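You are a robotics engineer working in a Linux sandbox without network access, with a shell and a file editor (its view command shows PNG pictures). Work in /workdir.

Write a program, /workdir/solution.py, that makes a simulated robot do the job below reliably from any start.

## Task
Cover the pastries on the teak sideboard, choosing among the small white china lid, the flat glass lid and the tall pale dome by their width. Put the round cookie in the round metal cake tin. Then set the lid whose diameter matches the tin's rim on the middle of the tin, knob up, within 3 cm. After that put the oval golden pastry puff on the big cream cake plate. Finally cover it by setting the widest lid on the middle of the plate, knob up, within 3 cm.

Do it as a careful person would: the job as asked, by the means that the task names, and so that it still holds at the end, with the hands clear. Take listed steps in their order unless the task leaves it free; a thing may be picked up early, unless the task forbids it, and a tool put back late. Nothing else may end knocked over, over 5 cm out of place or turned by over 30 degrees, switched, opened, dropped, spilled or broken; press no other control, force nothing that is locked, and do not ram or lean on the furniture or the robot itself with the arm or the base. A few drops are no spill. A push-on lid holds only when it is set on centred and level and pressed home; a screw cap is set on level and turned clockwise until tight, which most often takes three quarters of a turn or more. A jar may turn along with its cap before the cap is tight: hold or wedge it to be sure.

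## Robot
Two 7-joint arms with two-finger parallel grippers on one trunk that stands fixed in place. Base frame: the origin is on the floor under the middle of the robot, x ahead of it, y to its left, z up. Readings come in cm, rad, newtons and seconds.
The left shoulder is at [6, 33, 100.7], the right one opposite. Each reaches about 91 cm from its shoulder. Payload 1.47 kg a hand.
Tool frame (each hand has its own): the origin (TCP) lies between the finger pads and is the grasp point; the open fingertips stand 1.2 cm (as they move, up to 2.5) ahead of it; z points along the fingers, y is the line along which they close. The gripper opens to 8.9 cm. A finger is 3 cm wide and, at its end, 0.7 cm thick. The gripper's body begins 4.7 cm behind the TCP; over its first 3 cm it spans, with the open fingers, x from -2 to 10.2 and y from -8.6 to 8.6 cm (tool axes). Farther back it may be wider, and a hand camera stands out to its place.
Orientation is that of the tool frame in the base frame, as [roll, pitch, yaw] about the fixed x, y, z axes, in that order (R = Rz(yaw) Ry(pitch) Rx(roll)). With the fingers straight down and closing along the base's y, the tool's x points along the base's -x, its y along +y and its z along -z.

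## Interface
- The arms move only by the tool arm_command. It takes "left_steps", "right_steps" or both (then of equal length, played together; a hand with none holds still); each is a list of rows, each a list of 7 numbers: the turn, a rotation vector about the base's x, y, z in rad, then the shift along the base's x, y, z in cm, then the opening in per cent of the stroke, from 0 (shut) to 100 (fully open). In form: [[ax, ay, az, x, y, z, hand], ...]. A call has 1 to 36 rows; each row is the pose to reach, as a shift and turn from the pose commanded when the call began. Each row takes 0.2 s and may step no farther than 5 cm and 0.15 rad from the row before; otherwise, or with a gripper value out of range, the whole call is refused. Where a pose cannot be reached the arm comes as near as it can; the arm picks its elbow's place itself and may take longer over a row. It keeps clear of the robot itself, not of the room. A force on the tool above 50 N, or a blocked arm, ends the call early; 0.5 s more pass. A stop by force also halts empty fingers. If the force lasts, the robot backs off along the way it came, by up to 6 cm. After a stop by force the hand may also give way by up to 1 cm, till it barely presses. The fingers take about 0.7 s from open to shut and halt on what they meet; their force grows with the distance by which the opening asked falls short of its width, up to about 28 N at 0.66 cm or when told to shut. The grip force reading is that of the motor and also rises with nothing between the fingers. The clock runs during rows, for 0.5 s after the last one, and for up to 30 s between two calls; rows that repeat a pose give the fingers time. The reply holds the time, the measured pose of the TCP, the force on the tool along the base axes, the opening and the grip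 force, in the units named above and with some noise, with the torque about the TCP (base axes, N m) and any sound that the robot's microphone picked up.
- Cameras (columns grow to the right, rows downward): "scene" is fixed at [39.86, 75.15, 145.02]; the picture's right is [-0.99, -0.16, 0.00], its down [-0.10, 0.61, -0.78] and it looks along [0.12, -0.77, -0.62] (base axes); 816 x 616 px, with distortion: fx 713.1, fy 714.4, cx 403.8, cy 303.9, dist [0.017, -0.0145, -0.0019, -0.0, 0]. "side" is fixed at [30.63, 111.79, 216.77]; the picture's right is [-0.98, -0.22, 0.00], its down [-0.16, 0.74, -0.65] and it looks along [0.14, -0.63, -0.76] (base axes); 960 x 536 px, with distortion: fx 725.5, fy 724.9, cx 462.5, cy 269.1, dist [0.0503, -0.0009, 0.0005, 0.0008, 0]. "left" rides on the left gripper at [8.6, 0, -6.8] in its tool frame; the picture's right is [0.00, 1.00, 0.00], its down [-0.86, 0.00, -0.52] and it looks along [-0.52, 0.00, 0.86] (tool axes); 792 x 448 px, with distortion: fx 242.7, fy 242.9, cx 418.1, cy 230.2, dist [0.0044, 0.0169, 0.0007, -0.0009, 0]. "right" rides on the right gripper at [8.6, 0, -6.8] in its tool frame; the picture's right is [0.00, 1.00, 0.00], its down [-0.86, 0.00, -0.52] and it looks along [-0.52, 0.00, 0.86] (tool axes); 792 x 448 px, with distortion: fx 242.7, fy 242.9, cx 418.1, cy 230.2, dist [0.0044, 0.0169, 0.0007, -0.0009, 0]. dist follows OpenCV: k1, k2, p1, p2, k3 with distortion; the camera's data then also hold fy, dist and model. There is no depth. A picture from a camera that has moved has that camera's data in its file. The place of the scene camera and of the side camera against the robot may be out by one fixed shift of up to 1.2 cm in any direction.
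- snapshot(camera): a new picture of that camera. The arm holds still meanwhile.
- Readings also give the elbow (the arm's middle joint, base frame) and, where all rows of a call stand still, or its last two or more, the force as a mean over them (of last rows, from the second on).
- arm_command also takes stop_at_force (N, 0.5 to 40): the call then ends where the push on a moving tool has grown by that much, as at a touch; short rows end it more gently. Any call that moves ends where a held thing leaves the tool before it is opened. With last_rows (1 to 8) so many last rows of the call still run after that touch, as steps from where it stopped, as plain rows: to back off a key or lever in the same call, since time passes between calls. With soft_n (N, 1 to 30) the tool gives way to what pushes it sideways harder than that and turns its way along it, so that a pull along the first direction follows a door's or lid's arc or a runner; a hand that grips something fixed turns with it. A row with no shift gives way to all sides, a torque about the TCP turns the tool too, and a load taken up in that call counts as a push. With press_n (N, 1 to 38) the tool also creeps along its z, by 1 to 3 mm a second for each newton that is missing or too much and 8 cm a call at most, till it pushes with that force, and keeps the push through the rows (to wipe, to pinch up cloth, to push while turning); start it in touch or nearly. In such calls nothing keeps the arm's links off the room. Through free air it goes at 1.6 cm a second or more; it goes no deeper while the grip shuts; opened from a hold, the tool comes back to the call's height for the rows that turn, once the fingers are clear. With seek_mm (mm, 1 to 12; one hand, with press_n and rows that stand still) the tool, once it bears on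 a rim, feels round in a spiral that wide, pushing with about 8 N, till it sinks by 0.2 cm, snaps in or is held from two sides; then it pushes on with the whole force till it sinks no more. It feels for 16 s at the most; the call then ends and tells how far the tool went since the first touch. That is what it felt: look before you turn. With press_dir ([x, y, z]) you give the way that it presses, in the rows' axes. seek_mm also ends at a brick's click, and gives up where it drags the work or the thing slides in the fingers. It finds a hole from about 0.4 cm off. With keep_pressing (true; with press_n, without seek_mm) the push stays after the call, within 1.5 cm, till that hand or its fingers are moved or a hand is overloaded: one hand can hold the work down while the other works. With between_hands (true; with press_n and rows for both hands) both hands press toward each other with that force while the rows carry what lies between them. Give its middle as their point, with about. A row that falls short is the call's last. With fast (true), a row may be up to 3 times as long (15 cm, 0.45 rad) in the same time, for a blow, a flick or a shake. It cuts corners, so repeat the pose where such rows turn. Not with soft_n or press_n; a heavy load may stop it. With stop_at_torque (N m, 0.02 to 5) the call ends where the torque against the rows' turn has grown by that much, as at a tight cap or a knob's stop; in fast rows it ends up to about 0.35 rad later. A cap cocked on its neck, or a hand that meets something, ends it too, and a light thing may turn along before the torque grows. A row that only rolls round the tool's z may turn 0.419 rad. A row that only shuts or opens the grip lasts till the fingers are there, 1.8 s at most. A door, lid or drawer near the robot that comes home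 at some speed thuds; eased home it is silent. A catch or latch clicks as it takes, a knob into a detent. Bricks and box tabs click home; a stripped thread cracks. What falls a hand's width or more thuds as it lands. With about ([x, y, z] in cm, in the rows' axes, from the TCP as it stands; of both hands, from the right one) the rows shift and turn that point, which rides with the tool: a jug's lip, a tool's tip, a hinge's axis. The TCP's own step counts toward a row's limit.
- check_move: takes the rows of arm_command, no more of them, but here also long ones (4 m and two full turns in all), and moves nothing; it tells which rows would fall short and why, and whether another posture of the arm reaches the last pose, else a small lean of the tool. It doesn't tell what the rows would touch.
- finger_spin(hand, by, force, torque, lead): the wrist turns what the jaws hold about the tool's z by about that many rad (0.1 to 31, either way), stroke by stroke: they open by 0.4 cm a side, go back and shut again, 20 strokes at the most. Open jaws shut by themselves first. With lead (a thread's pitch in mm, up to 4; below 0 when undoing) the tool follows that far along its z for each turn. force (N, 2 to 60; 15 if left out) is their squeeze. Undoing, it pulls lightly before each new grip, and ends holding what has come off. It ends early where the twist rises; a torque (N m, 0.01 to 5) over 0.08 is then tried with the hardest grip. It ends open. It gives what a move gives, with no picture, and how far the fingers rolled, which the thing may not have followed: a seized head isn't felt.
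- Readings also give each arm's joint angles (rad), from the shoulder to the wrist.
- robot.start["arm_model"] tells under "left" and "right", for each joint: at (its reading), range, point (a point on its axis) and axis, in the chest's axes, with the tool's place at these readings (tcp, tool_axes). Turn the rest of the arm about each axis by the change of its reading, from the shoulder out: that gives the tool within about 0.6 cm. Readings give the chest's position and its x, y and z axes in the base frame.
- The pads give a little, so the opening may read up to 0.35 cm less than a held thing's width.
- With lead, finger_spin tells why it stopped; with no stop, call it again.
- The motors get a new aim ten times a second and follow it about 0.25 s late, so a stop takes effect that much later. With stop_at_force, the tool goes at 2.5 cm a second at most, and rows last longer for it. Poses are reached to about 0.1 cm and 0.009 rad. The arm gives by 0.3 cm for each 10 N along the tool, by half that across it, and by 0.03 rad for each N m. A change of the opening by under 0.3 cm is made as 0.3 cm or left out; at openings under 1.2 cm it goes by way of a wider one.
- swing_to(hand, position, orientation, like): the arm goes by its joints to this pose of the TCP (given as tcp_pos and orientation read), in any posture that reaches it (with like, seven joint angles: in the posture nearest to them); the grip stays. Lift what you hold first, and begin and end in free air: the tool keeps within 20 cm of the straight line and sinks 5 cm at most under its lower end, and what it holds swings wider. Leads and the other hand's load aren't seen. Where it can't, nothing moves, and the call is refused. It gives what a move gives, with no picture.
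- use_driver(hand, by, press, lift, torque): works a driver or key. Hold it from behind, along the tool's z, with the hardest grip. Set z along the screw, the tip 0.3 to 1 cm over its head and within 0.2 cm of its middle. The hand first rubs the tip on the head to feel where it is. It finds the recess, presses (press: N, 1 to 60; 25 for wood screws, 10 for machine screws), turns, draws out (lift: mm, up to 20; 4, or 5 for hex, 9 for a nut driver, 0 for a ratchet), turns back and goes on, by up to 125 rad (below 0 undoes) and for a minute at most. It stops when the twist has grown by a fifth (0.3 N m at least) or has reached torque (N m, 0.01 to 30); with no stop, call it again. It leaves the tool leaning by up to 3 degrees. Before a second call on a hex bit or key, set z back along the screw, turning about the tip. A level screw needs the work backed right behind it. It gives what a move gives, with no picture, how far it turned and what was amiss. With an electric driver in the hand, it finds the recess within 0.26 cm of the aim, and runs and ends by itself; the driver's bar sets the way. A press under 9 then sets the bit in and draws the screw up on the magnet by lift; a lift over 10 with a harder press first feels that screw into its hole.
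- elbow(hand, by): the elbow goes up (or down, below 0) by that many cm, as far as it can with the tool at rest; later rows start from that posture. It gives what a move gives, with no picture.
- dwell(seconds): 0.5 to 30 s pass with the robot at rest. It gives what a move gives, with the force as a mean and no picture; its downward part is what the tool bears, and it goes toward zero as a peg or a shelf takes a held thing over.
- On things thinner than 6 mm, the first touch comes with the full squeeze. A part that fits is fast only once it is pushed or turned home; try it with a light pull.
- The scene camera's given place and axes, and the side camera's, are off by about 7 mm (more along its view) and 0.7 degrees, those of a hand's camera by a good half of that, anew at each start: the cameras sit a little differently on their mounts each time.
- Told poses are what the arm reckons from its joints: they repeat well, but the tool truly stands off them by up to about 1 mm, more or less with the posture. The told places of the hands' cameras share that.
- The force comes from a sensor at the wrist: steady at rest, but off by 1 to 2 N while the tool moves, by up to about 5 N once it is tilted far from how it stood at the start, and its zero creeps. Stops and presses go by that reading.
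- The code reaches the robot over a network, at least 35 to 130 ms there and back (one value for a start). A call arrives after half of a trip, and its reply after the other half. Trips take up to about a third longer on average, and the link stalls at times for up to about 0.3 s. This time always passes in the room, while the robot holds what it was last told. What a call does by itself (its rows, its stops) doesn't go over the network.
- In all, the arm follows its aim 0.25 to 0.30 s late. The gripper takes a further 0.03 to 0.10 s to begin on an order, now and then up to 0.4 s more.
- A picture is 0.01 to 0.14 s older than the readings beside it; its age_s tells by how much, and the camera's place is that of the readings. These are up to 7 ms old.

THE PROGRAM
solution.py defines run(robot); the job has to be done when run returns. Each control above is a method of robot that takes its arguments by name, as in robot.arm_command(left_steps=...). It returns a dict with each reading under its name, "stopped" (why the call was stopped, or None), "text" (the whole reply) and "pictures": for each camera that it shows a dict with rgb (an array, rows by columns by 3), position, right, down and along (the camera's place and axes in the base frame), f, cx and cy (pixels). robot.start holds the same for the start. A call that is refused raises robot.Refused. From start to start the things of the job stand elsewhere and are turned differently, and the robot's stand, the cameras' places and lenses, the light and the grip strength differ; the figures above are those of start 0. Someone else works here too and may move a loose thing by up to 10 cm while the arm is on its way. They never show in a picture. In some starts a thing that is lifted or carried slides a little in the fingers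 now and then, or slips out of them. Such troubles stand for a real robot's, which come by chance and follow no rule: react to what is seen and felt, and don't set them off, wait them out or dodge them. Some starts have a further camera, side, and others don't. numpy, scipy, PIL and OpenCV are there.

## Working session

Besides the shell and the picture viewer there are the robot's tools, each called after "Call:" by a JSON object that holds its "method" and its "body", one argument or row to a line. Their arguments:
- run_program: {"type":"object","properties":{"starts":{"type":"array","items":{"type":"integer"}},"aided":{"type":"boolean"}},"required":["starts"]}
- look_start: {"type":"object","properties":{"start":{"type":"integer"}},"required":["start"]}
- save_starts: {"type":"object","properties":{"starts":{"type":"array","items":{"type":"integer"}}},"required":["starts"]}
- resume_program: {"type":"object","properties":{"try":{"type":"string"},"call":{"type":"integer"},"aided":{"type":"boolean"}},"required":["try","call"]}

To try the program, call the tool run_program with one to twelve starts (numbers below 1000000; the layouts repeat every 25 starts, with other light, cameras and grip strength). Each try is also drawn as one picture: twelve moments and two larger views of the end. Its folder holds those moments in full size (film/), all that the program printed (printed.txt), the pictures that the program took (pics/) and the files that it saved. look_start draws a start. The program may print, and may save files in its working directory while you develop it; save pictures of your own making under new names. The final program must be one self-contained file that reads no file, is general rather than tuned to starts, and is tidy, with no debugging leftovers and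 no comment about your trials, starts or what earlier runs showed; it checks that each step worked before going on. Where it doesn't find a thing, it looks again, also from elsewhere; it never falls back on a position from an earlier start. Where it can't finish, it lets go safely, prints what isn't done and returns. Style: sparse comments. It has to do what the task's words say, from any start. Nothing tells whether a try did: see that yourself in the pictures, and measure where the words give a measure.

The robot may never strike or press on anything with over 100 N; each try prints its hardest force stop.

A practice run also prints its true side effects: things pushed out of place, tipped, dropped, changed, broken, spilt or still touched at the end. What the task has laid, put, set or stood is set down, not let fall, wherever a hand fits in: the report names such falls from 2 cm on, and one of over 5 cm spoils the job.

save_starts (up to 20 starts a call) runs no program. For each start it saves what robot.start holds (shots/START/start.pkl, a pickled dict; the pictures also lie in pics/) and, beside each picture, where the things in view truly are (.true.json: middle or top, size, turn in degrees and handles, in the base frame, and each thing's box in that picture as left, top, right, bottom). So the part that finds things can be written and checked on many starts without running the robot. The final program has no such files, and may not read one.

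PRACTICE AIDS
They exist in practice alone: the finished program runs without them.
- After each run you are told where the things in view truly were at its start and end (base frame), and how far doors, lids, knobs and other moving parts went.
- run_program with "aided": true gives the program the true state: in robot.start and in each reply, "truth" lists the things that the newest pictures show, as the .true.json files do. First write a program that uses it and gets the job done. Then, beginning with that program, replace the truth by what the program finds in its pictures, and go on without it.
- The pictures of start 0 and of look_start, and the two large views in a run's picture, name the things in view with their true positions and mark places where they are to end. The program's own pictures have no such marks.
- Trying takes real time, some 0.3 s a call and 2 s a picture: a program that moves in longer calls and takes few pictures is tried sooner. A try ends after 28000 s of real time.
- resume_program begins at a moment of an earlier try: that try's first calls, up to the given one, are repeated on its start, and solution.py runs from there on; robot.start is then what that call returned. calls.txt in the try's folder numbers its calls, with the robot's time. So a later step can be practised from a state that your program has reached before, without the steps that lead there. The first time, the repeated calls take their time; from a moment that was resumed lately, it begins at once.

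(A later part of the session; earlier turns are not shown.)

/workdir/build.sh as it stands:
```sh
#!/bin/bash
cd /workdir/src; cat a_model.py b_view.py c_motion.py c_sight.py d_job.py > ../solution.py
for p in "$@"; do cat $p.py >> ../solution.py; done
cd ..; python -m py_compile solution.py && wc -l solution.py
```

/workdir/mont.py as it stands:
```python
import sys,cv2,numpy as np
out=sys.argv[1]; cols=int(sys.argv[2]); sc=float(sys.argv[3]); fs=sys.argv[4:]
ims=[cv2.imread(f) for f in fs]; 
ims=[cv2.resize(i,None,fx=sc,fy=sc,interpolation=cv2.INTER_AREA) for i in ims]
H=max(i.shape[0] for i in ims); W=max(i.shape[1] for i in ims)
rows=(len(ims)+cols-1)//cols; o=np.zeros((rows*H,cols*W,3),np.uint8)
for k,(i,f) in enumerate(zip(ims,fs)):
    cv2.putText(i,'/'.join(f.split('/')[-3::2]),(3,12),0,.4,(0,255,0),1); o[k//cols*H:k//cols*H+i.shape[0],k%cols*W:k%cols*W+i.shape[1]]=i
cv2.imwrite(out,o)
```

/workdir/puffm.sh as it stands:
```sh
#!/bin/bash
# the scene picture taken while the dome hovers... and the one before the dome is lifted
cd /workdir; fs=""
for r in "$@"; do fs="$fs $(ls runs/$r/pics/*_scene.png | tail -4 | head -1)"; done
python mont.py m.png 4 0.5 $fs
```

Call:
{"method": "run_program", "body": {
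  "starts": [8000,8001,8002,8003,8004,8005,8006,8007,8008,8009,8010,8011]
}}

```text
start 8000: the program ran to its end; ended at 149 s after 112 calls; force stops 0; side effects: none; picture: runs/125_start8000/film.png
truly, at the start (base frame, cm): cashew cookie middle [53.1, -13.7, 83.4], turned 81.0 degrees; round cake tin middle [59.0, 0.0, 86.0], turned -90.0 degrees; glass pot lid middle [79.0, 1.0, 85.2], turned -90.0 degrees; curry puff middle [50.3, -23.5, 84.3], turned -128.0 degrees; cake plate middle [63.0, 25.0, 83.9], turned -90.0 degrees; cake dome middle [72.7, -19.0, 89.5], turned -90.0 degrees
truly, at the end (base frame, cm): cashew cookie middle [59.1, 0.1, 83.7], turned 83.0 degrees; round cake tin middle [59.0, 0.0, 86.0], turned -90.0 degrees; glass pot lid middle [59.0, 0.1, 91.2], turned -79.0 degrees; cake plate middle [63.0, 25.0, 83.9], turned -90.0 degrees; cake dome middle [63.3, 25.0, 90.5], turned -89.0 degrees; big black oven door middle [48.0, -57.4, 103.1], turned to 0.0 degrees (shut 0.0, open 88.0); pink towel middle [56.4, -61.0, 117.3], its own corners [[46.1, -29.0, 103.6], [47.1, -95.9, 104.9], [77.2, -93.3, 113.3], [77.1, -29.3, 113.0]], 68% lying open; back blind slat middle [87.0, 2.2, 145.5], turned to 0.0 degrees (shut -2.0, open 70.0); back blind slat middle [87.0, 9.9, 145.5], turned to 0.0 degrees (shut -2.0, open 70.0)
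truly, parts that move: big black oven door turns from 0 (shut) to 88 (open) degrees: 0 at the start, 0 to 0 on the way, 0 at the end; back blind slat turns from -2 (shut) to 70 (open) degrees: 0 at the start, 0 to 0 on the way, 0 at the end; back blind slat turns from -2 (shut) to 70 (open) degrees: 0 at the start, 0 to 0 on the way, 0 at the end; back blind slat turns from -2 (shut) to 70 (open) degrees: 0 at the start, 0 to 0 on the way, 0 at the end; teak sideboard eighth door turns from 0 (shut) to 100 (open) degrees: 0 at the start, 0 to 0 on the way, 0 at the end; back blind slat turns from -2 (shut) to 70 (open) degrees: 0 at the start, 0 to 0 on the way, 0 at the end; back blind slat turns from -2 (shut) to 70 (open) degrees: 0 at the start, 0 to 0 on the way, 0 at the end; back blind slat turns from -2 (shut) to 70 (open) degrees: 0 at the start, 0 to 0 on the way, 0 at the end

start 8001: the program ran to its end; ended at 153 s after 114 calls; force stops 0; side effects: none; picture: runs/125_start8001/film.png
truly, at the start (base frame, cm): cashew cookie middle [51.4, -22.0, 83.4], turned 22.0 degrees; round cake tin middle [54.0, -5.0, 86.0], turned -90.0 degrees; glass pot lid middle [74.0, -4.0, 85.2], turned -90.0 degrees; curry puff middle [44.8, -25.1, 84.3], turned -87.0 degrees; cake plate middle [58.0, 20.0, 83.9], turned -90.0 degrees; cake dome middle [67.7, -24.0, 89.5], turned -90.0 degrees; china mug lid middle [47.0, 37.0, 84.5], turned -90.0 degrees
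truly, at the end (base frame, cm): cashew cookie middle [53.8, -4.8, 83.7], turned 21.0 degrees; round cake tin middle [54.0, -5.0, 86.0], turned -90.0 degrees; glass pot lid middle [54.0, -4.8, 91.2], turned -90.0 degrees; cake plate middle [58.0, 20.0, 83.9], turned -90.0 degrees; cake dome middle [57.8, 20.1, 90.5], turned -89.0 degrees; big black oven door middle [43.0, -62.4, 103.1], turned to 0.0 degrees (shut 0.0, open 88.0); pink towel middle [51.4, -66.0, 117.3], its own corners [[40.9, -33.8, 103.7], [42.0, -100.9, 104.9], [72.2, -98.2, 113.3], [72.1, -34.3, 113.0]], 69% lying open; back blind slat middle [82.0, -2.8, 145.5], turned to -0.0 degrees (shut -2.0, open 70.0); back blind slat middle [82.0, 4.9, 145.5], turned to -0.0 degrees (shut -2.0, open 70.0)
truly, parts that move: big black oven door turns from 0 (shut) to 88 (open) degrees: 0 at the start, 0 to 0 on the way, 0 at the end; back blind slat turns from -2 (shut) to 70 (open) degrees: 0 at the start, 0 to 0 on the way, 0 at the end; teak sideboard eighth door turns from 0 (shut) to 100 (open) degrees: 0 at the start, 0 to 0 on the way, 0 at the end; back blind slat turns from -2 (shut) to 70 (open) degrees: -0 at the start, -0 to -0 on the way, -0 at the end; back blind slat turns from -2 (shut) to 70 (open) degrees: -0 at the start, -0 to -0 on the way, -0 at the end; back blind slat turns from -2 (shut) to 70 (open) degrees: -0 at the start, -0 to -0 on the way, -0 at the end; back blind slat turns from -2 (shut) to 70 (open) degrees: -0 at the start, -0 to -0 on the way, -0 at the end; back blind slat turns from -2 (shut) to 70 (open) degrees: -0 at the start, -0 to -0 on the way, -0 at the end

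start 8002: the program ran to its end; ended at 229 s after 186 calls; force stops 0; side effects: none; picture: runs/125_start8002/film.png
truly, at the start (base frame, cm): cashew cookie middle [59.6, -13.8, 83.4], turned 41.0 degrees; round cake tin middle [64.0, 0.0, 86.0], turned -90.0 degrees; glass pot lid middle [84.0, 1.0, 85.2], turned -90.0 degrees; curry puff middle [57.9, -24.6, 84.3], turned -164.0 degrees; cake plate middle [68.0, 25.0, 83.9], turned -90.0 degrees; cake dome middle [77.7, -19.0, 89.5], turned -90.0 degrees; china mug lid middle [57.0, 42.0, 84.5], turned -90.0 degrees
truly, at the end (base frame, cm): cashew cookie middle [64.0, 0.1, 83.7], turned 38.0 degrees; round cake tin middle [64.0, 0.0, 86.0], turned -90.0 degrees; glass pot lid middle [64.0, 0.1, 91.2], turned -89.0 degrees; cake plate middle [68.0, 25.0, 83.9], turned -90.0 degrees; cake dome middle [68.0, 25.0, 90.5], turned -94.0 degrees; big black oven door middle [53.0, -57.4, 103.1], turned to 0.0 degrees (shut 0.0, open 88.0); pink towel middle [61.4, -61.0, 117.3], its own corners [[50.9, -28.8, 103.7], [52.0, -95.9, 104.9], [82.2, -93.3, 113.3], [82.1, -29.3, 113.0]], 69% lying open; back blind slat middle [92.0, 9.9, 145.5], turned to 0.0 degrees (shut -2.0, open 70.0); back blind slat middle [92.0, 2.2, 145.5], turned to 0.0 degrees (shut -2.0, open 70.0)
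truly, parts that move: big black oven door turns from 0 (shut) to 88 (open) degrees: 0 at the start, 0 to 0 on the way, 0 at the end; back blind slat turns from -2 (shut) to 70 (open) degrees: 0 at the start, 0 to 0 on the way, 0 at the end; back blind slat turns from -2 (shut) to 70 (open) degrees: 0 at the start, 0 to 0 on the way, 0 at the end; back blind slat turns from -2 (shut) to 70 (open) degrees: 0 at the start, 0 to 0 on the way, 0 at the end; teak sideboard eighth door turns from 0 (shut) to 100 (open) degrees: 0 at the start, 0 to 0 on the way, 0 at the end
Trying again: the cookie slipped out
Trying again: the puff slipped out

start 8003: the program ran to its end; ended at 154 s after 115 calls; force stops 0; side effects: none; picture: runs/125_start8003/film.png
truly, at the start (base frame, cm): cashew cookie middle [51.7, -8.1, 83.4], turned 16.0 degrees; round cake tin middle [60.0, 6.2, 86.0], turned -180.0 degrees; glass pot lid middle [79.0, 6.0, 85.2], turned -90.0 degrees; curry puff middle [49.7, -19.7, 84.3], turned 43.0 degrees; cake plate middle [63.0, 30.0, 83.9], turned -90.0 degrees; cake dome middle [72.7, -14.0, 89.5], turned -90.0 degrees; china mug lid middle [52.0, 47.0, 84.5], turned -90.0 degrees; big black oven door middle [48.0, -52.4, 103.1], turned to 0.0 degrees (shut 0.0, open 88.0); drinking glass middle [61.0, 55.0, 88.8], turned -90.0 degrees
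truly, at the end (base frame, cm): cashew cookie middle [60.2, 6.1, 83.7], turned 16.0 degrees; round cake tin middle [60.0, 6.2, 86.0], turned -180.0 degrees; glass pot lid middle [60.1, 6.1, 91.2], turned -90.0 degrees; cake plate middle [63.0, 30.0, 83.9], turned -90.0 degrees; cake dome middle [63.3, 29.8, 90.5], turned -89.0 degrees; big black oven door middle [48.0, -52.4, 103.1], turned to 0.0 degrees (shut 0.0, open 88.0); pink towel middle [56.4, -56.0, 117.3], its own corners [[46.3, -24.0, 103.6], [47.1, -90.9, 104.9], [77.2, -88.2, 113.3], [77.1, -24.3, 113.0]], 68% lying open; back blind slat middle [87.0, 7.2, 145.5], turned to 0.0 degrees (shut -2.0, open 70.0); back blind slat middle [87.0, 14.9, 145.5], turned to -0.0 degrees (shut -2.0, open 70.0)
truly, parts that move: big black oven door turns from 0 (shut) to 88 (open) degrees: 0 at the start, 0 to 0 on the way, 0 at the end; back blind slat turns from -2 (shut) to 70 (open) degrees: 0 at the start, 0 to 0 on the way, 0 at the end; back blind slat turns from -2 (shut) to 70 (open) degrees: 0 at the start, 0 to 0 on the way, -0 at the end; teak sideboard eighth door turns from 0 (shut) to 100 (open) degrees: 0 at the start, 0 to 0 on the way, 0 at the end

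start 8004: the program ran to its end; ended at 173 s after 131 calls; force stops 0; side effects: none; picture: runs/125_start8004/film.png
truly, at the start (base frame, cm): cashew cookie middle [55.5, -15.0, 83.4], turned 9.0 degrees; round cake tin middle [59.0, 0.0, 86.0], turned -90.0 degrees; glass pot lid middle [79.0, 1.0, 85.2], turned -90.0 degrees; curry puff middle [56.5, -23.3, 84.3], turned 142.0 degrees; cake plate middle [63.0, 25.0, 83.9], turned -90.0 degrees; cake dome middle [72.7, -19.0, 89.5], turned -90.0 degrees; china mug lid middle [52.0, 42.0, 84.5], turned -90.0 degrees
truly, at the end (base frame, cm): cashew cookie middle [59.0, 0.1, 83.7], turned 7.0 degrees; round cake tin middle [59.0, 0.0, 86.0], turned -90.0 degrees; glass pot lid middle [59.0, 0.1, 91.2], turned -107.0 degrees; cake plate middle [63.0, 25.0, 83.9], turned -90.0 degrees; cake dome middle [63.2, 25.0, 90.5], turned -90.0 degrees; big black oven door middle [48.0, -57.3, 103.1], turned to 0.0 degrees (shut 0.0, open 88.0); pink towel middle [56.4, -61.0, 117.3], its own corners [[45.9, -28.8, 103.7], [47.1, -95.9, 104.9], [77.2, -93.2, 113.3], [77.1, -29.3, 113.0]], 69% lying open; back blind slat middle [87.0, 2.2, 145.5], turned to 0.0 degrees (shut -2.0, open 70.0); back blind slat middle [87.0, 9.9, 145.5], turned to -0.0 degrees (shut -2.0, open 70.0); back blind slat middle [87.0, -5.4, 145.5], turned to 0.0 degrees (shut -2.0, open 70.0)
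truly, parts that move: big black oven door turns from 0 (shut) to 88 (open) degrees: 0 at the start, 0 to 0 on the way, 0 at the end; teak sideboard eighth door turns from 0 (shut) to 100 (open) degrees: 0 at the start, 0 to 0 on the way, 0 at the end; back blind slat turns from -2 (shut) to 70 (open) degrees: 0 at the start, 0 to 0 on the way, 0 at the end; back blind slat turns from -2 (shut) to 70 (open) degrees: 0 at the start, 0 to 0 on the way, 0 at the end; back blind slat turns from -2 (shut) to 70 (open) degrees: 0 at the start, 0 to 0 on the way, 0 at the end; back blind slat turns from -2 (shut) to 70 (open) degrees: 0 at the start, 0 to 0 on the way, 0 at the end; back blind slat turns from -2 (shut) to 70 (open) degrees: -0 at the start, -0 to -0 on the way, -0 at the end
Trying again: the puff slipped out

start 8005: the program ran to its end; ended at 165 s after 135 calls; force stops 0; side effects: none; picture: runs/125_start8005/film.png
truly, at the start (base frame, cm): cashew cookie middle [54.0, -10.0, 83.4], turned -90.0 degrees; round cake tin middle [55.8, 6.4, 86.0], turned -179.0 degrees; glass pot lid middle [79.0, 6.0, 85.2], turned -90.0 degrees; curry puff middle [57.2, -17.9, 84.3], turned -140.0 degrees; cake plate middle [63.0, 30.0, 83.9], turned -90.0 degrees; cake dome middle [72.7, -14.0, 89.5], turned -90.0 degrees; china mug lid middle [52.0, 47.0, 84.5], turned -90.0 degrees
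truly, at the end (base frame, cm): cashew cookie middle [56.1, 6.4, 83.7], turned -104.0 degrees; round cake tin middle [55.8, 6.4, 86.0], turned -179.0 degrees; glass pot lid middle [56.0, 6.5, 91.2], turned -65.0 degrees; cake plate middle [63.0, 30.0, 83.9], turned -90.0 degrees; cake dome middle [63.1, 30.2, 90.5], turned -91.0 degrees; big black oven door middle [48.0, -52.3, 103.1], turned to 0.0 degrees (shut 0.0, open 88.0); pink towel middle [56.4, -56.0, 117.3], its own corners [[45.9, -23.7, 103.6], [47.1, -90.9, 104.9], [77.2, -88.2, 113.3], [77.1, -24.3, 113.0]], 69% lying open; back blind slat middle [87.0, 7.2, 145.5], turned to 0.0 degrees (shut -2.0, open 70.0); back blind slat middle [87.0, 14.9, 145.5], turned to 0.0 degrees (shut -2.0, open 70.0)
truly, parts that move: big black oven door turns from 0 (shut) to 88 (open) degrees: 0 at the start, 0 to 0 on the way, 0 at the end; back blind slat turns from -2 (shut) to 70 (open) degrees: 0 at the start, 0 to 0 on the way, 0 at the end; back blind slat turns from -2 (shut) to 70 (open) degrees: 0 at the start, 0 to 0 on the way, 0 at the end; teak sideboard eighth door turns from 0 (shut) to 100 (open) degrees: 0 at the start, 0 to 0 on the way, 0 at the end; back blind slat turns from -2 (shut) to 70 (open) degrees: 0 at the start, 0 to 0 on the way, 0 at the end; back blind slat turns from -2 (shut) to 70 (open) degrees: 0 at the start, 0 to 0 on the way, 0 at the end; back blind slat turns from -2 (shut) to 70 (open) degrees: 0 at the start, 0 to 0 on the way, 0 at the end

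start 8006: the program ran to its end; ended at 150 s after 112 calls; force stops 0; side effects: none; picture: runs/125_start8006/film.png
truly, at the start (base frame, cm): cashew cookie middle [56.2, -14.8, 83.4], turned 42.0 degrees; round cake tin middle [59.0, 0.0, 86.0], turned -90.0 degrees; glass pot lid middle [79.0, 1.0, 85.2], turned -90.0 degrees; curry puff middle [50.6, -24.0, 84.3], turned 135.0 degrees; cake plate middle [63.0, 25.0, 83.9], turned -90.0 degrees; cake dome middle [72.7, -19.0, 89.5], turned -90.0 degrees; china mug lid middle [52.0, 42.0, 84.5], turned -90.0 degrees
truly, at the end (base frame, cm): cashew cookie middle [59.0, -0.1, 83.7], turned 38.0 degrees; round cake tin middle [59.0, 0.0, 86.0], turned -90.0 degrees; glass pot lid middle [58.9, -0.2, 91.2], turned -89.0 degrees; cake plate middle [63.0, 25.0, 83.9], turned -90.0 degrees; cake dome middle [63.0, 24.7, 90.5], turned -90.0 degrees; big black oven door middle [48.0, -57.4, 103.1], turned to 0.0 degrees (shut 0.0, open 88.0); pink towel middle [56.4, -61.0, 117.3], its own corners [[45.9, -28.8, 103.7], [47.0, -95.9, 104.9], [77.2, -93.2, 113.3], [77.1, -29.3, 113.0]], 69% lying open; back blind slat middle [87.0, 2.2, 145.5], turned to 0.0 degrees (shut -2.0, open 70.0); back blind slat middle [87.0, 9.9, 145.5], turned to -0.0 degrees (shut -2.0, open 70.0)
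truly, parts that move: big black oven door turns from 0 (shut) to 88 (open) degrees: 0 at the start, 0 to 0 on the way, 0 at the end; teak sideboard eighth door turns from 0 (shut) to 100 (open) degrees: 0 at the start, 0 to 0 on the way, 0 at the end; back blind slat turns from -2 (shut) to 70 (open) degrees: 0 at the start, 0 to 0 on the way, 0 at the end; back blind slat turns from -2 (shut) to 70 (open) degrees: 0 at the start, 0 to 0 on the way, 0 at the end; back blind slat turns from -2 (shut) to 70 (open) degrees: 0 at the start, 0 to 0 on the way, 0 at the end; back blind slat turns from -2 (shut) to 70 (open) degrees: -0 at the start, -0 to -0 on the way, -0 at the end

start 8007: the program ran to its end; ended at 174 s after 134 calls; force stops 0; side effects: none; picture: runs/125_start8007/film.png
truly, at the start (base frame, cm): cashew cookie middle [50.2, -16.3, 83.4], turned -44.0 degrees; round cake tin middle [59.0, 0.0, 86.0], turned -90.0 degrees; glass pot lid middle [79.0, 1.0, 85.2], turned -90.0 degrees; curry puff middle [52.1, -23.3, 84.3], turned 6.0 degrees; cake plate middle [63.0, 25.0, 83.9], turned -90.0 degrees; cake dome middle [72.7, -19.0, 89.5], turned -90.0 degrees; china mug lid middle [52.0, 42.0, 84.5], turned -90.0 degrees; drinking glass middle [61.0, 50.0, 88.8], turned -90.0 degrees
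truly, at the end (base frame, cm): cashew cookie middle [59.0, 0.2, 83.7], turned -4.0 degrees; round cake tin middle [59.0, 0.0, 86.0], turned -90.0 degrees; glass pot lid middle [59.2, 0.0, 91.2], turned -88.0 degrees; cake plate middle [63.0, 25.0, 83.9], turned -90.0 degrees; cake dome middle [63.3, 25.0, 90.5], turned -70.0 degrees; big black oven door middle [48.0, -57.4, 103.1], turned to 0.0 degrees (shut 0.0, open 88.0); pink towel middle [56.4, -61.0, 117.3], its own corners [[45.9, -28.8, 103.7], [47.0, -95.9, 104.9], [77.2, -93.2, 113.3], [77.1, -29.3, 113.0]], 69% lying open; back blind slat middle [87.0, 2.2, 145.5], turned to -0.0 degrees (shut -2.0, open 70.0); back blind slat middle [87.0, 9.9, 145.5], turned to -0.0 degrees (shut -2.0, open 70.0)
truly, parts that move: big black oven door turns from 0 (shut) to 88 (open) degrees: 0 at the start, 0 to 0 on the way, 0 at the end; back blind slat turns from -2 (shut) to 70 (open) degrees: 0 at the start, 0 to 0 on the way, -0 at the end; back blind slat turns from -2 (shut) to 70 (open) degrees: 0 at the start, 0 to 0 on the way, -0 at the end; teak sideboard eighth door turns from 0 (shut) to 100 (open) degrees: 0 at the start, 0 to 0 on the way, 0 at the end

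start 8008: the program ran to its end; ended at 214 s after 164 calls; force stops 0; side effects: none; picture: runs/125_start8008/film.png
truly, at the start (base frame, cm): cashew cookie middle [52.3, -13.9, 83.4], turned 170.0 degrees; round cake tin middle [59.0, 1.3, 86.0], turned 87.0 degrees; glass pot lid middle [79.0, 1.0, 85.2], turned -90.0 degrees; curry puff middle [50.2, -25.4, 84.3], turned 26.0 degrees; cake plate middle [63.0, 25.0, 83.9], turned -90.0 degrees; cake dome middle [72.7, -19.0, 89.5], turned -90.0 degrees; big black oven door middle [48.0, -57.4, 103.1], turned to 0.0 degrees (shut 0.0, open 88.0); china mug lid middle [52.0, 42.0, 84.5], turned -90.0 degrees
truly, at the end (base frame, cm): cashew cookie middle [58.8, 1.5, 83.7], turned 166.0 degrees; round cake tin middle [59.0, 1.3, 86.0], turned 87.0 degrees; glass pot lid middle [58.8, 1.4, 91.2], turned -83.0 degrees; cake plate middle [63.0, 25.0, 83.9], turned -90.0 degrees; cake dome middle [63.1, 25.2, 90.5], turned -89.0 degrees; big black oven door middle [48.0, -57.4, 103.1], turned to 0.0 degrees (shut 0.0, open 88.0); pink towel middle [56.4, -61.0, 117.3], its own corners [[45.9, -28.8, 103.7], [47.0, -95.9, 104.9], [77.2, -93.2, 113.3], [77.1, -29.3, 113.0]], 69% lying open; back blind slat middle [87.0, 2.2, 145.5], turned to 0.0 degrees (shut -2.0, open 70.0); back blind slat middle [87.0, 9.9, 145.5], turned to 0.0 degrees (shut -2.0, open 70.0)
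truly, parts that move: big black oven door turns from 0 (shut) to 88 (open) degrees: 0 at the start, 0 to 0 on the way, 0 at the end; back blind slat turns from -2 (shut) to 70 (open) degrees: 0 at the start, 0 to 0 on the way, 0 at the end; back blind slat turns from -2 (shut) to 70 (open) degrees: 0 at the start, 0 to 0 on the way, 0 at the end; teak sideboard eighth door turns from 0 (shut) to 100 (open) degrees: 0 at the start, 0 to 0 on the way, 0 at the end
Trying again: the puff slipped out

start 8009: the program ran to its end; ended at 146 s after 114 calls; force stops 0; side effects: none; picture: runs/125_start8009/film.png
truly, at the start (base frame, cm): cashew cookie middle [44.0, -22.6, 83.4], turned 88.0 degrees; round cake tin middle [54.0, -5.0, 86.0], turned -90.0 degrees; glass pot lid middle [74.0, -4.0, 85.2], turned -90.0 degrees; curry puff middle [52.7, -22.8, 84.3], turned 109.0 degrees; cake plate middle [58.0, 20.0, 83.9], turned -90.0 degrees; cake dome middle [67.7, -24.0, 89.5], turned -90.0 degrees; china mug lid middle [47.0, 37.0, 84.5], turned -90.0 degrees; big black oven door middle [43.0, -62.4, 103.1], turned to 0.0 degrees (shut 0.0, open 88.0)
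truly, at the end (base frame, cm): cashew cookie middle [54.0, -4.7, 83.7], turned 89.0 degrees; round cake tin middle [54.0, -5.0, 86.0], turned -90.0 degrees; glass pot lid middle [54.2, -4.7, 91.2], turned -94.0 degrees; cake plate middle [58.0, 20.0, 83.9], turned -90.0 degrees; cake dome middle [58.4, 20.3, 90.5], turned -90.0 degrees; big black oven door middle [43.0, -62.4, 103.1], turned to 0.0 degrees (shut 0.0, open 88.0); pink towel middle [51.4, -66.0, 117.3], its own corners [[41.1, -34.0, 103.6], [42.0, -100.9, 104.9], [72.2, -98.2, 113.3], [72.1, -34.3, 113.0]], 68% lying open; back blind slat middle [82.0, -2.8, 145.5], turned to 0.0 degrees (shut -2.0, open 70.0); back blind slat middle [82.0, 4.9, 145.5], turned to -0.0 degrees (shut -2.0, open 70.0)
truly, parts that move: big black oven door turns from 0 (shut) to 88 (open) degrees: 0 at the start, 0 to 0 on the way, 0 at the end; back blind slat turns from -2 (shut) to 70 (open) degrees: 0 at the start, 0 to 0 on the way, 0 at the end; back blind slat turns from -2 (shut) to 70 (open) degrees: 0 at the start, 0 to 0 on the way, -0 at the end; back blind slat turns from -2 (shut) to 70 (open) degrees: 0 at the start, 0 to 0 on the way, 0 at the end; teak sideboard eighth door turns from 0 (shut) to 100 (open) degrees: 0 at the start, 0 to 0 on the way, 0 at the end; back blind slat turns from -2 (shut) to 70 (open) degrees: 0 at the start, 0 to 0 on the way, 0 at the end; back blind slat turns from -2 (shut) to 70 (open) degrees: 0 at the start, 0 to 0 on the way, 0 at the end

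start 8010: the program ran to its end; ended at 305 s after 244 calls; force stops 0; side effects: none; picture: runs/125_start8010/film.png
truly, at the start (base frame, cm): cashew cookie middle [28.6, -43.6, 83.4], turned 121.0 degrees; round cake tin middle [45.3, -38.2, 86.0], turned -135.0 degrees; glass pot lid middle [60.1, -51.6, 85.2], turned -135.0 degrees; curry puff middle [22.4, -50.3, 84.3], turned 108.0 degrees; cake plate middle [65.8, -23.3, 83.9], turned -135.0 degrees; cake dome middle [41.6, -61.3, 89.5], turned -135.0 degrees; back blind slat middle [55.8, -67.2, 145.5], turned to 0.0 degrees (shut -2.0, open 70.0); back blind slat middle [61.2, -61.8, 145.5], turned to 0.0 degrees (shut -2.0, open 70.0)
truly, at the end (base frame, cm): cashew cookie middle [45.4, -38.0, 83.7], turned 174.0 degrees; round cake tin middle [45.3, -38.2, 86.0], turned -135.0 degrees; glass pot lid middle [45.5, -37.9, 91.2], turned -180.0 degrees; curry puff middle [65.7, -23.2, 85.1], turned -125.0 degrees; cake plate middle [65.8, -23.3, 83.9], turned -135.0 degrees; cake dome middle [66.0, -23.1, 90.5], turned -131.0 degrees
truly, parts that move: back blind slat turns from -2 (shut) to 70 (open) degrees: 0 at the start, 0 to 0 on the way, 0 at the end; back blind slat turns from -2 (shut) to 70 (open) degrees: 0 at the start, 0 to 0 on the way, 0 at the end; back blind slat turns from -2 (shut) to 70 (open) degrees: 0 at the start, 0 to 0 on the way, 0 at the end; back blind slat turns from -2 (shut) to 70 (open) degrees: 0 at the start, 0 to 0 on the way, 0 at the end; back blind slat turns from -2 (shut) to 70 (open) degrees: 0 at the start, 0 to 0 on the way, 0 at the end; back blind slat turns from -2 (shut) to 70 (open) degrees: 0 at the start, 0 to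 0 on the way, 0 at the end; back blind slat turns from -2 (shut) to 70 (open) degrees: 0 at the start, 0 to 0 on the way, 0 at the end; back blind slat turns from -2 (shut) to 70 (open) degrees: 0 at the start, 0 to 0 on the way, 0 at the end
Trying again: the right arm did not keep to its way

start 8011: the program ran to its end; ended at 188 s after 135 calls; force stops 0; side effects: none; picture: runs/125_start8011/film.png
truly, at the start (base frame, cm): cashew cookie middle [62.9, -9.1, 83.4], turned -11.0 degrees; round cake tin middle [64.0, 5.0, 86.0], turned -90.0 degrees; glass pot lid middle [84.0, 6.0, 85.2], turned -90.0 degrees; curry puff middle [59.6, -18.7, 84.3], turned -156.0 degrees; cake plate middle [68.0, 30.0, 83.9], turned -90.0 degrees; cake dome middle [77.7, -14.0, 89.5], turned -90.0 degrees; china mug lid middle [57.0, 47.0, 84.5], turned -90.0 degrees
truly, at the end (base frame, cm): cashew cookie middle [64.2, 5.0, 83.7], turned -12.0 degrees; round cake tin middle [64.0, 5.0, 86.0], turned -90.0 degrees; glass pot lid middle [64.1, 5.2, 91.2], turned -99.0 degrees; cake plate middle [68.0, 30.0, 83.9], turned -90.0 degrees; cake dome middle [68.3, 29.9, 90.5], turned -91.0 degrees; big black oven door middle [53.0, -52.3, 103.1], turned to 0.0 degrees (shut 0.0, open 88.0); pink towel middle [61.4, -56.0, 117.3], its own corners [[50.9, -23.8, 103.7], [52.1, -90.9, 104.9], [82.2, -88.2, 113.3], [82.1, -24.3, 113.0]], 69% lying open; back blind slat middle [92.0, 7.2, 145.5], turned to 0.0 degrees (shut -2.0, open 70.0); back blind slat middle [92.0, 14.9, 145.5], turned to -0.0 degrees (shut -2.0, open 70.0)
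truly, parts that move: big black oven door turns from 0 (shut) to 88 (open) degrees: 0 at the start, 0 to 0 on the way, 0 at the end; back blind slat turns from -2 (shut) to 70 (open) degrees: 0 at the start, 0 to 0 on the way, 0 at the end; back blind slat turns from -2 (shut) to 70 (open) degrees: 0 at the start, 0 to 0 on the way, -0 at the end; teak sideboard eighth door turns from 0 (shut) to 100 (open) degrees: 0 at the start, 0 to 0 on the way, 0 at the end; back blind slat turns from -2 (shut) to 70 (open) degrees: 0 at the start, 0 to 0 on the way, 0 at the end
```

```bash
cd /workdir; ./puffm.sh $(cd runs; ls -d 125_*)
```

```text
(no output)
```

View /workdir/m.png

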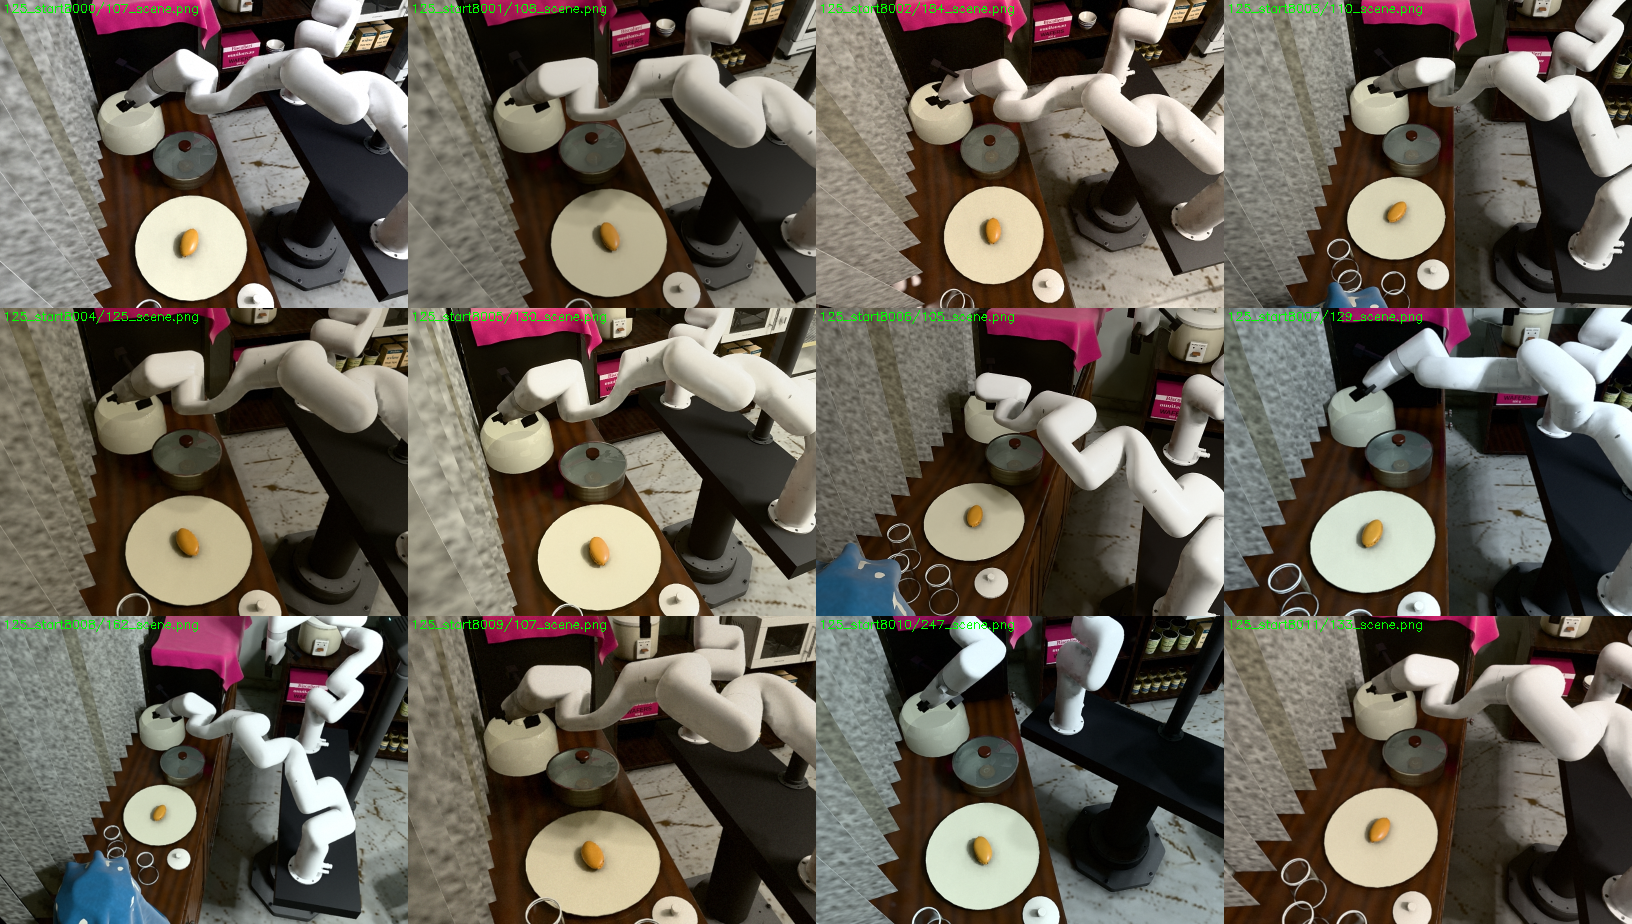

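```bash
cd /workdir; grep -v "FIT\|PLAN" runs/124_start7222/trace.txt | grep -B10 -A3 "slipped" | cut -c1-200; for r in 8002 8004 8008; do cat runs/125_start$r/printed.txt; done; ./build.sh dev aided_tail
```

```text
#68 103.3 l n18 [ 56.76 -21.46  96.11] [-13. -17.  81.] F[0.2, 0.2, 1.0] gap 5.55 0.0N   [ 1.18  0.85 -0.69  1.08  0.71  1.05  1.94] CLEAR 6.4 s2 b27
recheck 24 of 43
#72 108.3 l n3 [ 56.99 -23.96  89.28] [-13. -16.  80.] F[0.5, 0.5, 0.1] gap 5.55 0.0N   [ 1.15  0.99 -0.64  1.01  0.73  0.97  1.95] CLEAR 3.8 s2 b27
recheck 24 of 43
#74 110.5 l n7 [ 57.37 -24.75  86.52] [-13. -17.  81.] F[0.3, 0.1, 0.6] gap 5.55 0.2N   [ 1.13  1.05 -0.61  0.98  0.75  0.93  1.96] CLEAR 3.2 s2 b27
#78 112.6 l n1 [ 57.35 -24.75  86.51] [-13. -17.  81.] F[0.3, 0.1, 0.6] gap 3.88 0.2N   [ 1.13  1.05 -0.61  0.98  0.75  0.93  1.96] CLEAR 3.3 s2 b27
#79 114.2 l n1 [ 57.35 -24.76  86.54] [-13. -17.  81.] F[0.4, 0.0, 0.8] gap 3.46 7.3N   [ 1.13  1.05 -0.61  0.98  0.75  0.93  1.96] CLEAR 3.3 s2 b27
#80 115.3 l n2 [ 57.42 -24.67  87.4 ] [-13. -16.  81.] F[0.4, 0.2, -0.3] gap 3.46 7.2N   [ 1.13  1.04 -0.62  0.96  0.73  0.96  1.97] CLEAR 3.2 s2 b27
#81 116.1 l n1 [ 57.33 -24.78  87.5 ] [-13. -16.  81.] F[0.4, 0.4, -0.3] gap 3.46 7.6N   [ 1.13  1.04 -0.62  0.95  0.73  0.96  1.97] CLEAR 3.1 s2 b27
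#82 118.0 l n10 [ 53.91 -20.06  87.57] [-13. -17. 103.] F[0.3, 0.5, 0.2] gap 3.19 0.0N in row 7 (left hand): the held thing left the tool; the commanded pose is now the measured one  [ 1.42  0.87 -0.8
Trying again: the puff slipped out
#83 119.0 l n1 [ 53.94 -20.05  87.52] [-13. -17. 103.] F[0.4, 0.1, 0.3] gap 4.79 0.1N   [ 1.42  0.88 -0.82  1.41  0.75  0.78  2.29] CLEAR 6.2 s2 b27
#84 120.3 l n3 [ 52.53 -18.85  97.13] [-13. -17. 103.] F[0.3, 0.0, -0.2] gap 4.79 0.0N   [ 1.49  0.72 -0.91  1.41  0.63  0.93  2.35] CLEAR 8.2 s2 b27
CHOSE puff l27
Trying again: the cookie slipped out
Trying again: the puff slipped out
Trying again: the puff slipped out
Trying again: the puff slipped out
1438 solution.py
```

Call:
{"method": "run_program", "body": {
  "starts": [8002,8004,8008]
}}

```text
start 8002: the program ran to its end; ended at 177 s after 136 calls; force stops 0; side effects: none; picture: runs/126_start8002/film.png
truly, at the start (base frame, cm): cashew cookie middle [59.6, -13.8, 83.4], turned 41.0 degrees; round cake tin middle [64.0, 0.0, 86.0], turned -90.0 degrees; glass pot lid middle [84.0, 1.0, 85.2], turned -90.0 degrees; curry puff middle [57.9, -24.6, 84.3], turned -164.0 degrees; cake plate middle [68.0, 25.0, 83.9], turned -90.0 degrees; cake dome middle [77.7, -19.0, 89.5], turned -90.0 degrees; china mug lid middle [57.0, 42.0, 84.5], turned -90.0 degrees
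truly, at the end (base frame, cm): cashew cookie middle [64.1, 0.1, 83.7], turned 40.0 degrees; round cake tin middle [64.0, 0.0, 86.0], turned -90.0 degrees; glass pot lid middle [64.0, 0.0, 91.2], turned -97.0 degrees; cake plate middle [68.0, 25.0, 83.9], turned -90.0 degrees; cake dome middle [68.0, 25.1, 90.5], turned -94.0 degrees; big black oven door middle [53.0, -57.4, 103.1], turned to 0.0 degrees (shut 0.0, open 88.0); pink towel middle [61.4, -61.0, 117.3], its own corners [[50.9, -28.8, 103.7], [52.0, -95.9, 104.9], [82.2, -93.3, 113.3], [82.1, -29.3, 113.0]], 69% lying open; back blind slat middle [92.0, 9.9, 145.5], turned to 0.0 degrees (shut -2.0, open 70.0); back blind slat middle [92.0, 2.2, 145.5], turned to 0.0 degrees (shut -2.0, open 70.0)
truly, parts that move: big black oven door turns from 0 (shut) to 88 (open) degrees: 0 at the start, 0 to 0 on the way, 0 at the end; back blind slat turns from -2 (shut) to 70 (open) degrees: 0 at the start, 0 to 0 on the way, 0 at the end; back blind slat turns from -2 (shut) to 70 (open) degrees: 0 at the start, 0 to 0 on the way, 0 at the end; back blind slat turns from -2 (shut) to 70 (open) degrees: 0 at the start, 0 to 0 on the way, 0 at the end; teak sideboard eighth door turns from 0 (shut) to 100 (open) degrees: 0 at the start, 0 to 0 on the way, 0 at the end

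start 8004: the program ran to its end; ended at 177 s after 131 calls; force stops 0; side effects: none; picture: runs/126_start8004/film.png
truly, at the start (base frame, cm): cashew cookie middle [55.5, -15.0, 83.4], turned 9.0 degrees; round cake tin middle [59.0, 0.0, 86.0], turned -90.0 degrees; glass pot lid middle [79.0, 1.0, 85.2], turned -90.0 degrees; curry puff middle [56.5, -23.3, 84.3], turned 142.0 degrees; cake plate middle [63.0, 25.0, 83.9], turned -90.0 degrees; cake dome middle [72.7, -19.0, 89.5], turned -90.0 degrees; china mug lid middle [52.0, 42.0, 84.5], turned -90.0 degrees
truly, at the end (base frame, cm): cashew cookie middle [58.9, 0.2, 83.7], turned 7.0 degrees; round cake tin middle [59.0, 0.0, 86.0], turned -90.0 degrees; glass pot lid middle [59.0, 0.2, 91.2], turned -72.0 degrees; cake plate middle [63.0, 25.0, 83.9], turned -90.0 degrees; cake dome middle [63.3, 24.9, 90.5], turned -77.0 degrees; big black oven door middle [48.0, -57.3, 103.1], turned to 0.0 degrees (shut 0.0, open 88.0); pink towel middle [56.4, -61.0, 117.3], its own corners [[45.9, -28.8, 103.7], [47.1, -95.9, 104.9], [77.2, -93.2, 113.3], [77.1, -29.3, 113.0]], 69% lying open; back blind slat middle [87.0, 2.2, 145.5], turned to 0.0 degrees (shut -2.0, open 70.0); back blind slat middle [87.0, 9.9, 145.5], turned to 0.0 degrees (shut -2.0, open 70.0)
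truly, parts that move: big black oven door turns from 0 (shut) to 88 (open) degrees: 0 at the start, 0 to 0 on the way, 0 at the end; teak sideboard eighth door turns from 0 (shut) to 100 (open) degrees: 0 at the start, 0 to 0 on the way, 0 at the end; back blind slat turns from -2 (shut) to 70 (open) degrees: 0 at the start, 0 to 0 on the way, 0 at the end; back blind slat turns from -2 (shut) to 70 (open) degrees: 0 at the start, 0 to 0 on the way, 0 at the end; back blind slat turns from -2 (shut) to 70 (open) degrees: 0 at the start, 0 to 0 on the way, 0 at the end; back blind slat turns from -2 (shut) to 70 (open) degrees: 0 at the start, 0 to 0 on the way, 0 at the end; back blind slat turns from -2 (shut) to 70 (open) degrees: 0 at the start, 0 to 0 on the way, 0 at the end; back blind slat turns from -2 (shut) to 70 (open) degrees: 0 at the start, 0 to 0 on the way, 0 at the end
Trying again: the dome slipped out

start 8008: the program ran to its end; ended at 178 s after 142 calls; force stops 0; side effects: none; picture: runs/126_start8008/film.png
truly, at the start (base frame, cm): cashew cookie middle [52.3, -13.9, 83.4], turned 170.0 degrees; round cake tin middle [59.0, 1.3, 86.0], turned 87.0 degrees; glass pot lid middle [79.0, 1.0, 85.2], turned -90.0 degrees; curry puff middle [50.2, -25.4, 84.3], turned 26.0 degrees; cake plate middle [63.0, 25.0, 83.9], turned -90.0 degrees; cake dome middle [72.7, -19.0, 89.5], turned -90.0 degrees; big black oven door middle [48.0, -57.4, 103.1], turned to 0.0 degrees (shut 0.0, open 88.0); china mug lid middle [52.0, 42.0, 84.5], turned -90.0 degrees
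truly, at the end (base frame, cm): cashew cookie middle [58.8, 1.4, 83.7], turned 170.0 degrees; round cake tin middle [59.0, 1.3, 86.0], turned 87.0 degrees; glass pot lid middle [58.9, 1.4, 91.2], turned -101.0 degrees; cake plate middle [63.0, 25.0, 83.9], turned -90.0 degrees; cake dome middle [63.1, 25.1, 90.5], turned -90.0 degrees; big black oven door middle [48.0, -57.4, 103.1], turned to 0.0 degrees (shut 0.0, open 88.0); pink towel middle [56.4, -61.0, 117.3], its own corners [[45.9, -28.8, 103.7], [47.0, -95.9, 104.9], [77.2, -93.2, 113.3], [77.1, -29.3, 113.0]], 69% lying open; back blind slat middle [87.0, 2.2, 145.5], turned to 0.0 degrees (shut -2.0, open 70.0); back blind slat middle [87.0, 9.9, 145.5], turned to 0.0 degrees (shut -2.0, open 70.0)
truly, parts that move: big black oven door turns from 0 (shut) to 88 (open) degrees: 0 at the start, 0 to 0 on the way, 0 at the end; back blind slat turns from -2 (shut) to 70 (open) degrees: 0 at the start, 0 to 0 on the way, 0 at the end; back blind slat turns from -2 (shut) to 70 (open) degrees: 0 at the start, 0 to 0 on the way, 0 at the end; teak sideboard eighth door turns from 0 (shut) to 100 (open) degrees: 0 at the start, 0 to 0 on the way, 0 at the end; back blind slat turns from -2 (shut) to 70 (open) degrees: 0 at the start, 0 to 0 on the way, 0 at the end; back blind slat turns from -2 (shut) to 70 (open) degrees: 0 at the start, 0 to 0 on the way, 0 at the end
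```

```bash
cd /workdir && ./build.sh && cmp solution.py bak/solution_125.py && echo same && wc -l solution.py && tail -40 solution.py
```

```text
1316 solution.py
same
1316 solution.py
                self.mishaps.append((self.hand, thing))
                if self.held:
                    self.put_back()
                else:
                    self.seek(thing)
            views = self.views()
            thing.lost = not self.find(thing, views)
            if not thing.lost:
                self.check(thing, views[:1])     # the hand's camera is the nearest, and has the last word
            self.check_others(thing, views)

    def do(self):
        self.survey()
        cookie, puff, tin, plate, *lids = self.things
        lids = [lid for lid in lids if lid.width]
        if len(lids) < 2 or not tin.width:
            raise Stuck("the tin and the lids could not be measured")
        fitting, widest = min(lids, key=lambda lid: abs(lid.width - tin.width)), max(lids, key=lambda lid: lid.width)
        if fitting is widest or abs(fitting.width - tin.width) > 2:
            raise Stuck("no lid of the tin's width is to be seen")
        steps = [(cookie, tin), (fitting, tin), (puff, plate), (widest, plate)]
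        for thing, vessel in steps:
            self.bring(thing, vessel)
            self.undone.pop(0)
        self.undone = ["the last check of both lids"]
        self.watch(self.room.to_base(MIDDLE), 38)
        views = self.views()
        for lid, vessel in steps[1::2]:
            lid.lost = not self.find(lid, views)
            self.bring(lid, vessel)


def run(robot):
    job = Job(robot)
    try:
        job.do()
    except (Stuck, robot.Refused) as trouble:
        if job.held:
            job.put_back()
        print(f"Stopped: {trouble}. Not done: {'; '.join(job.undone)}.")
```

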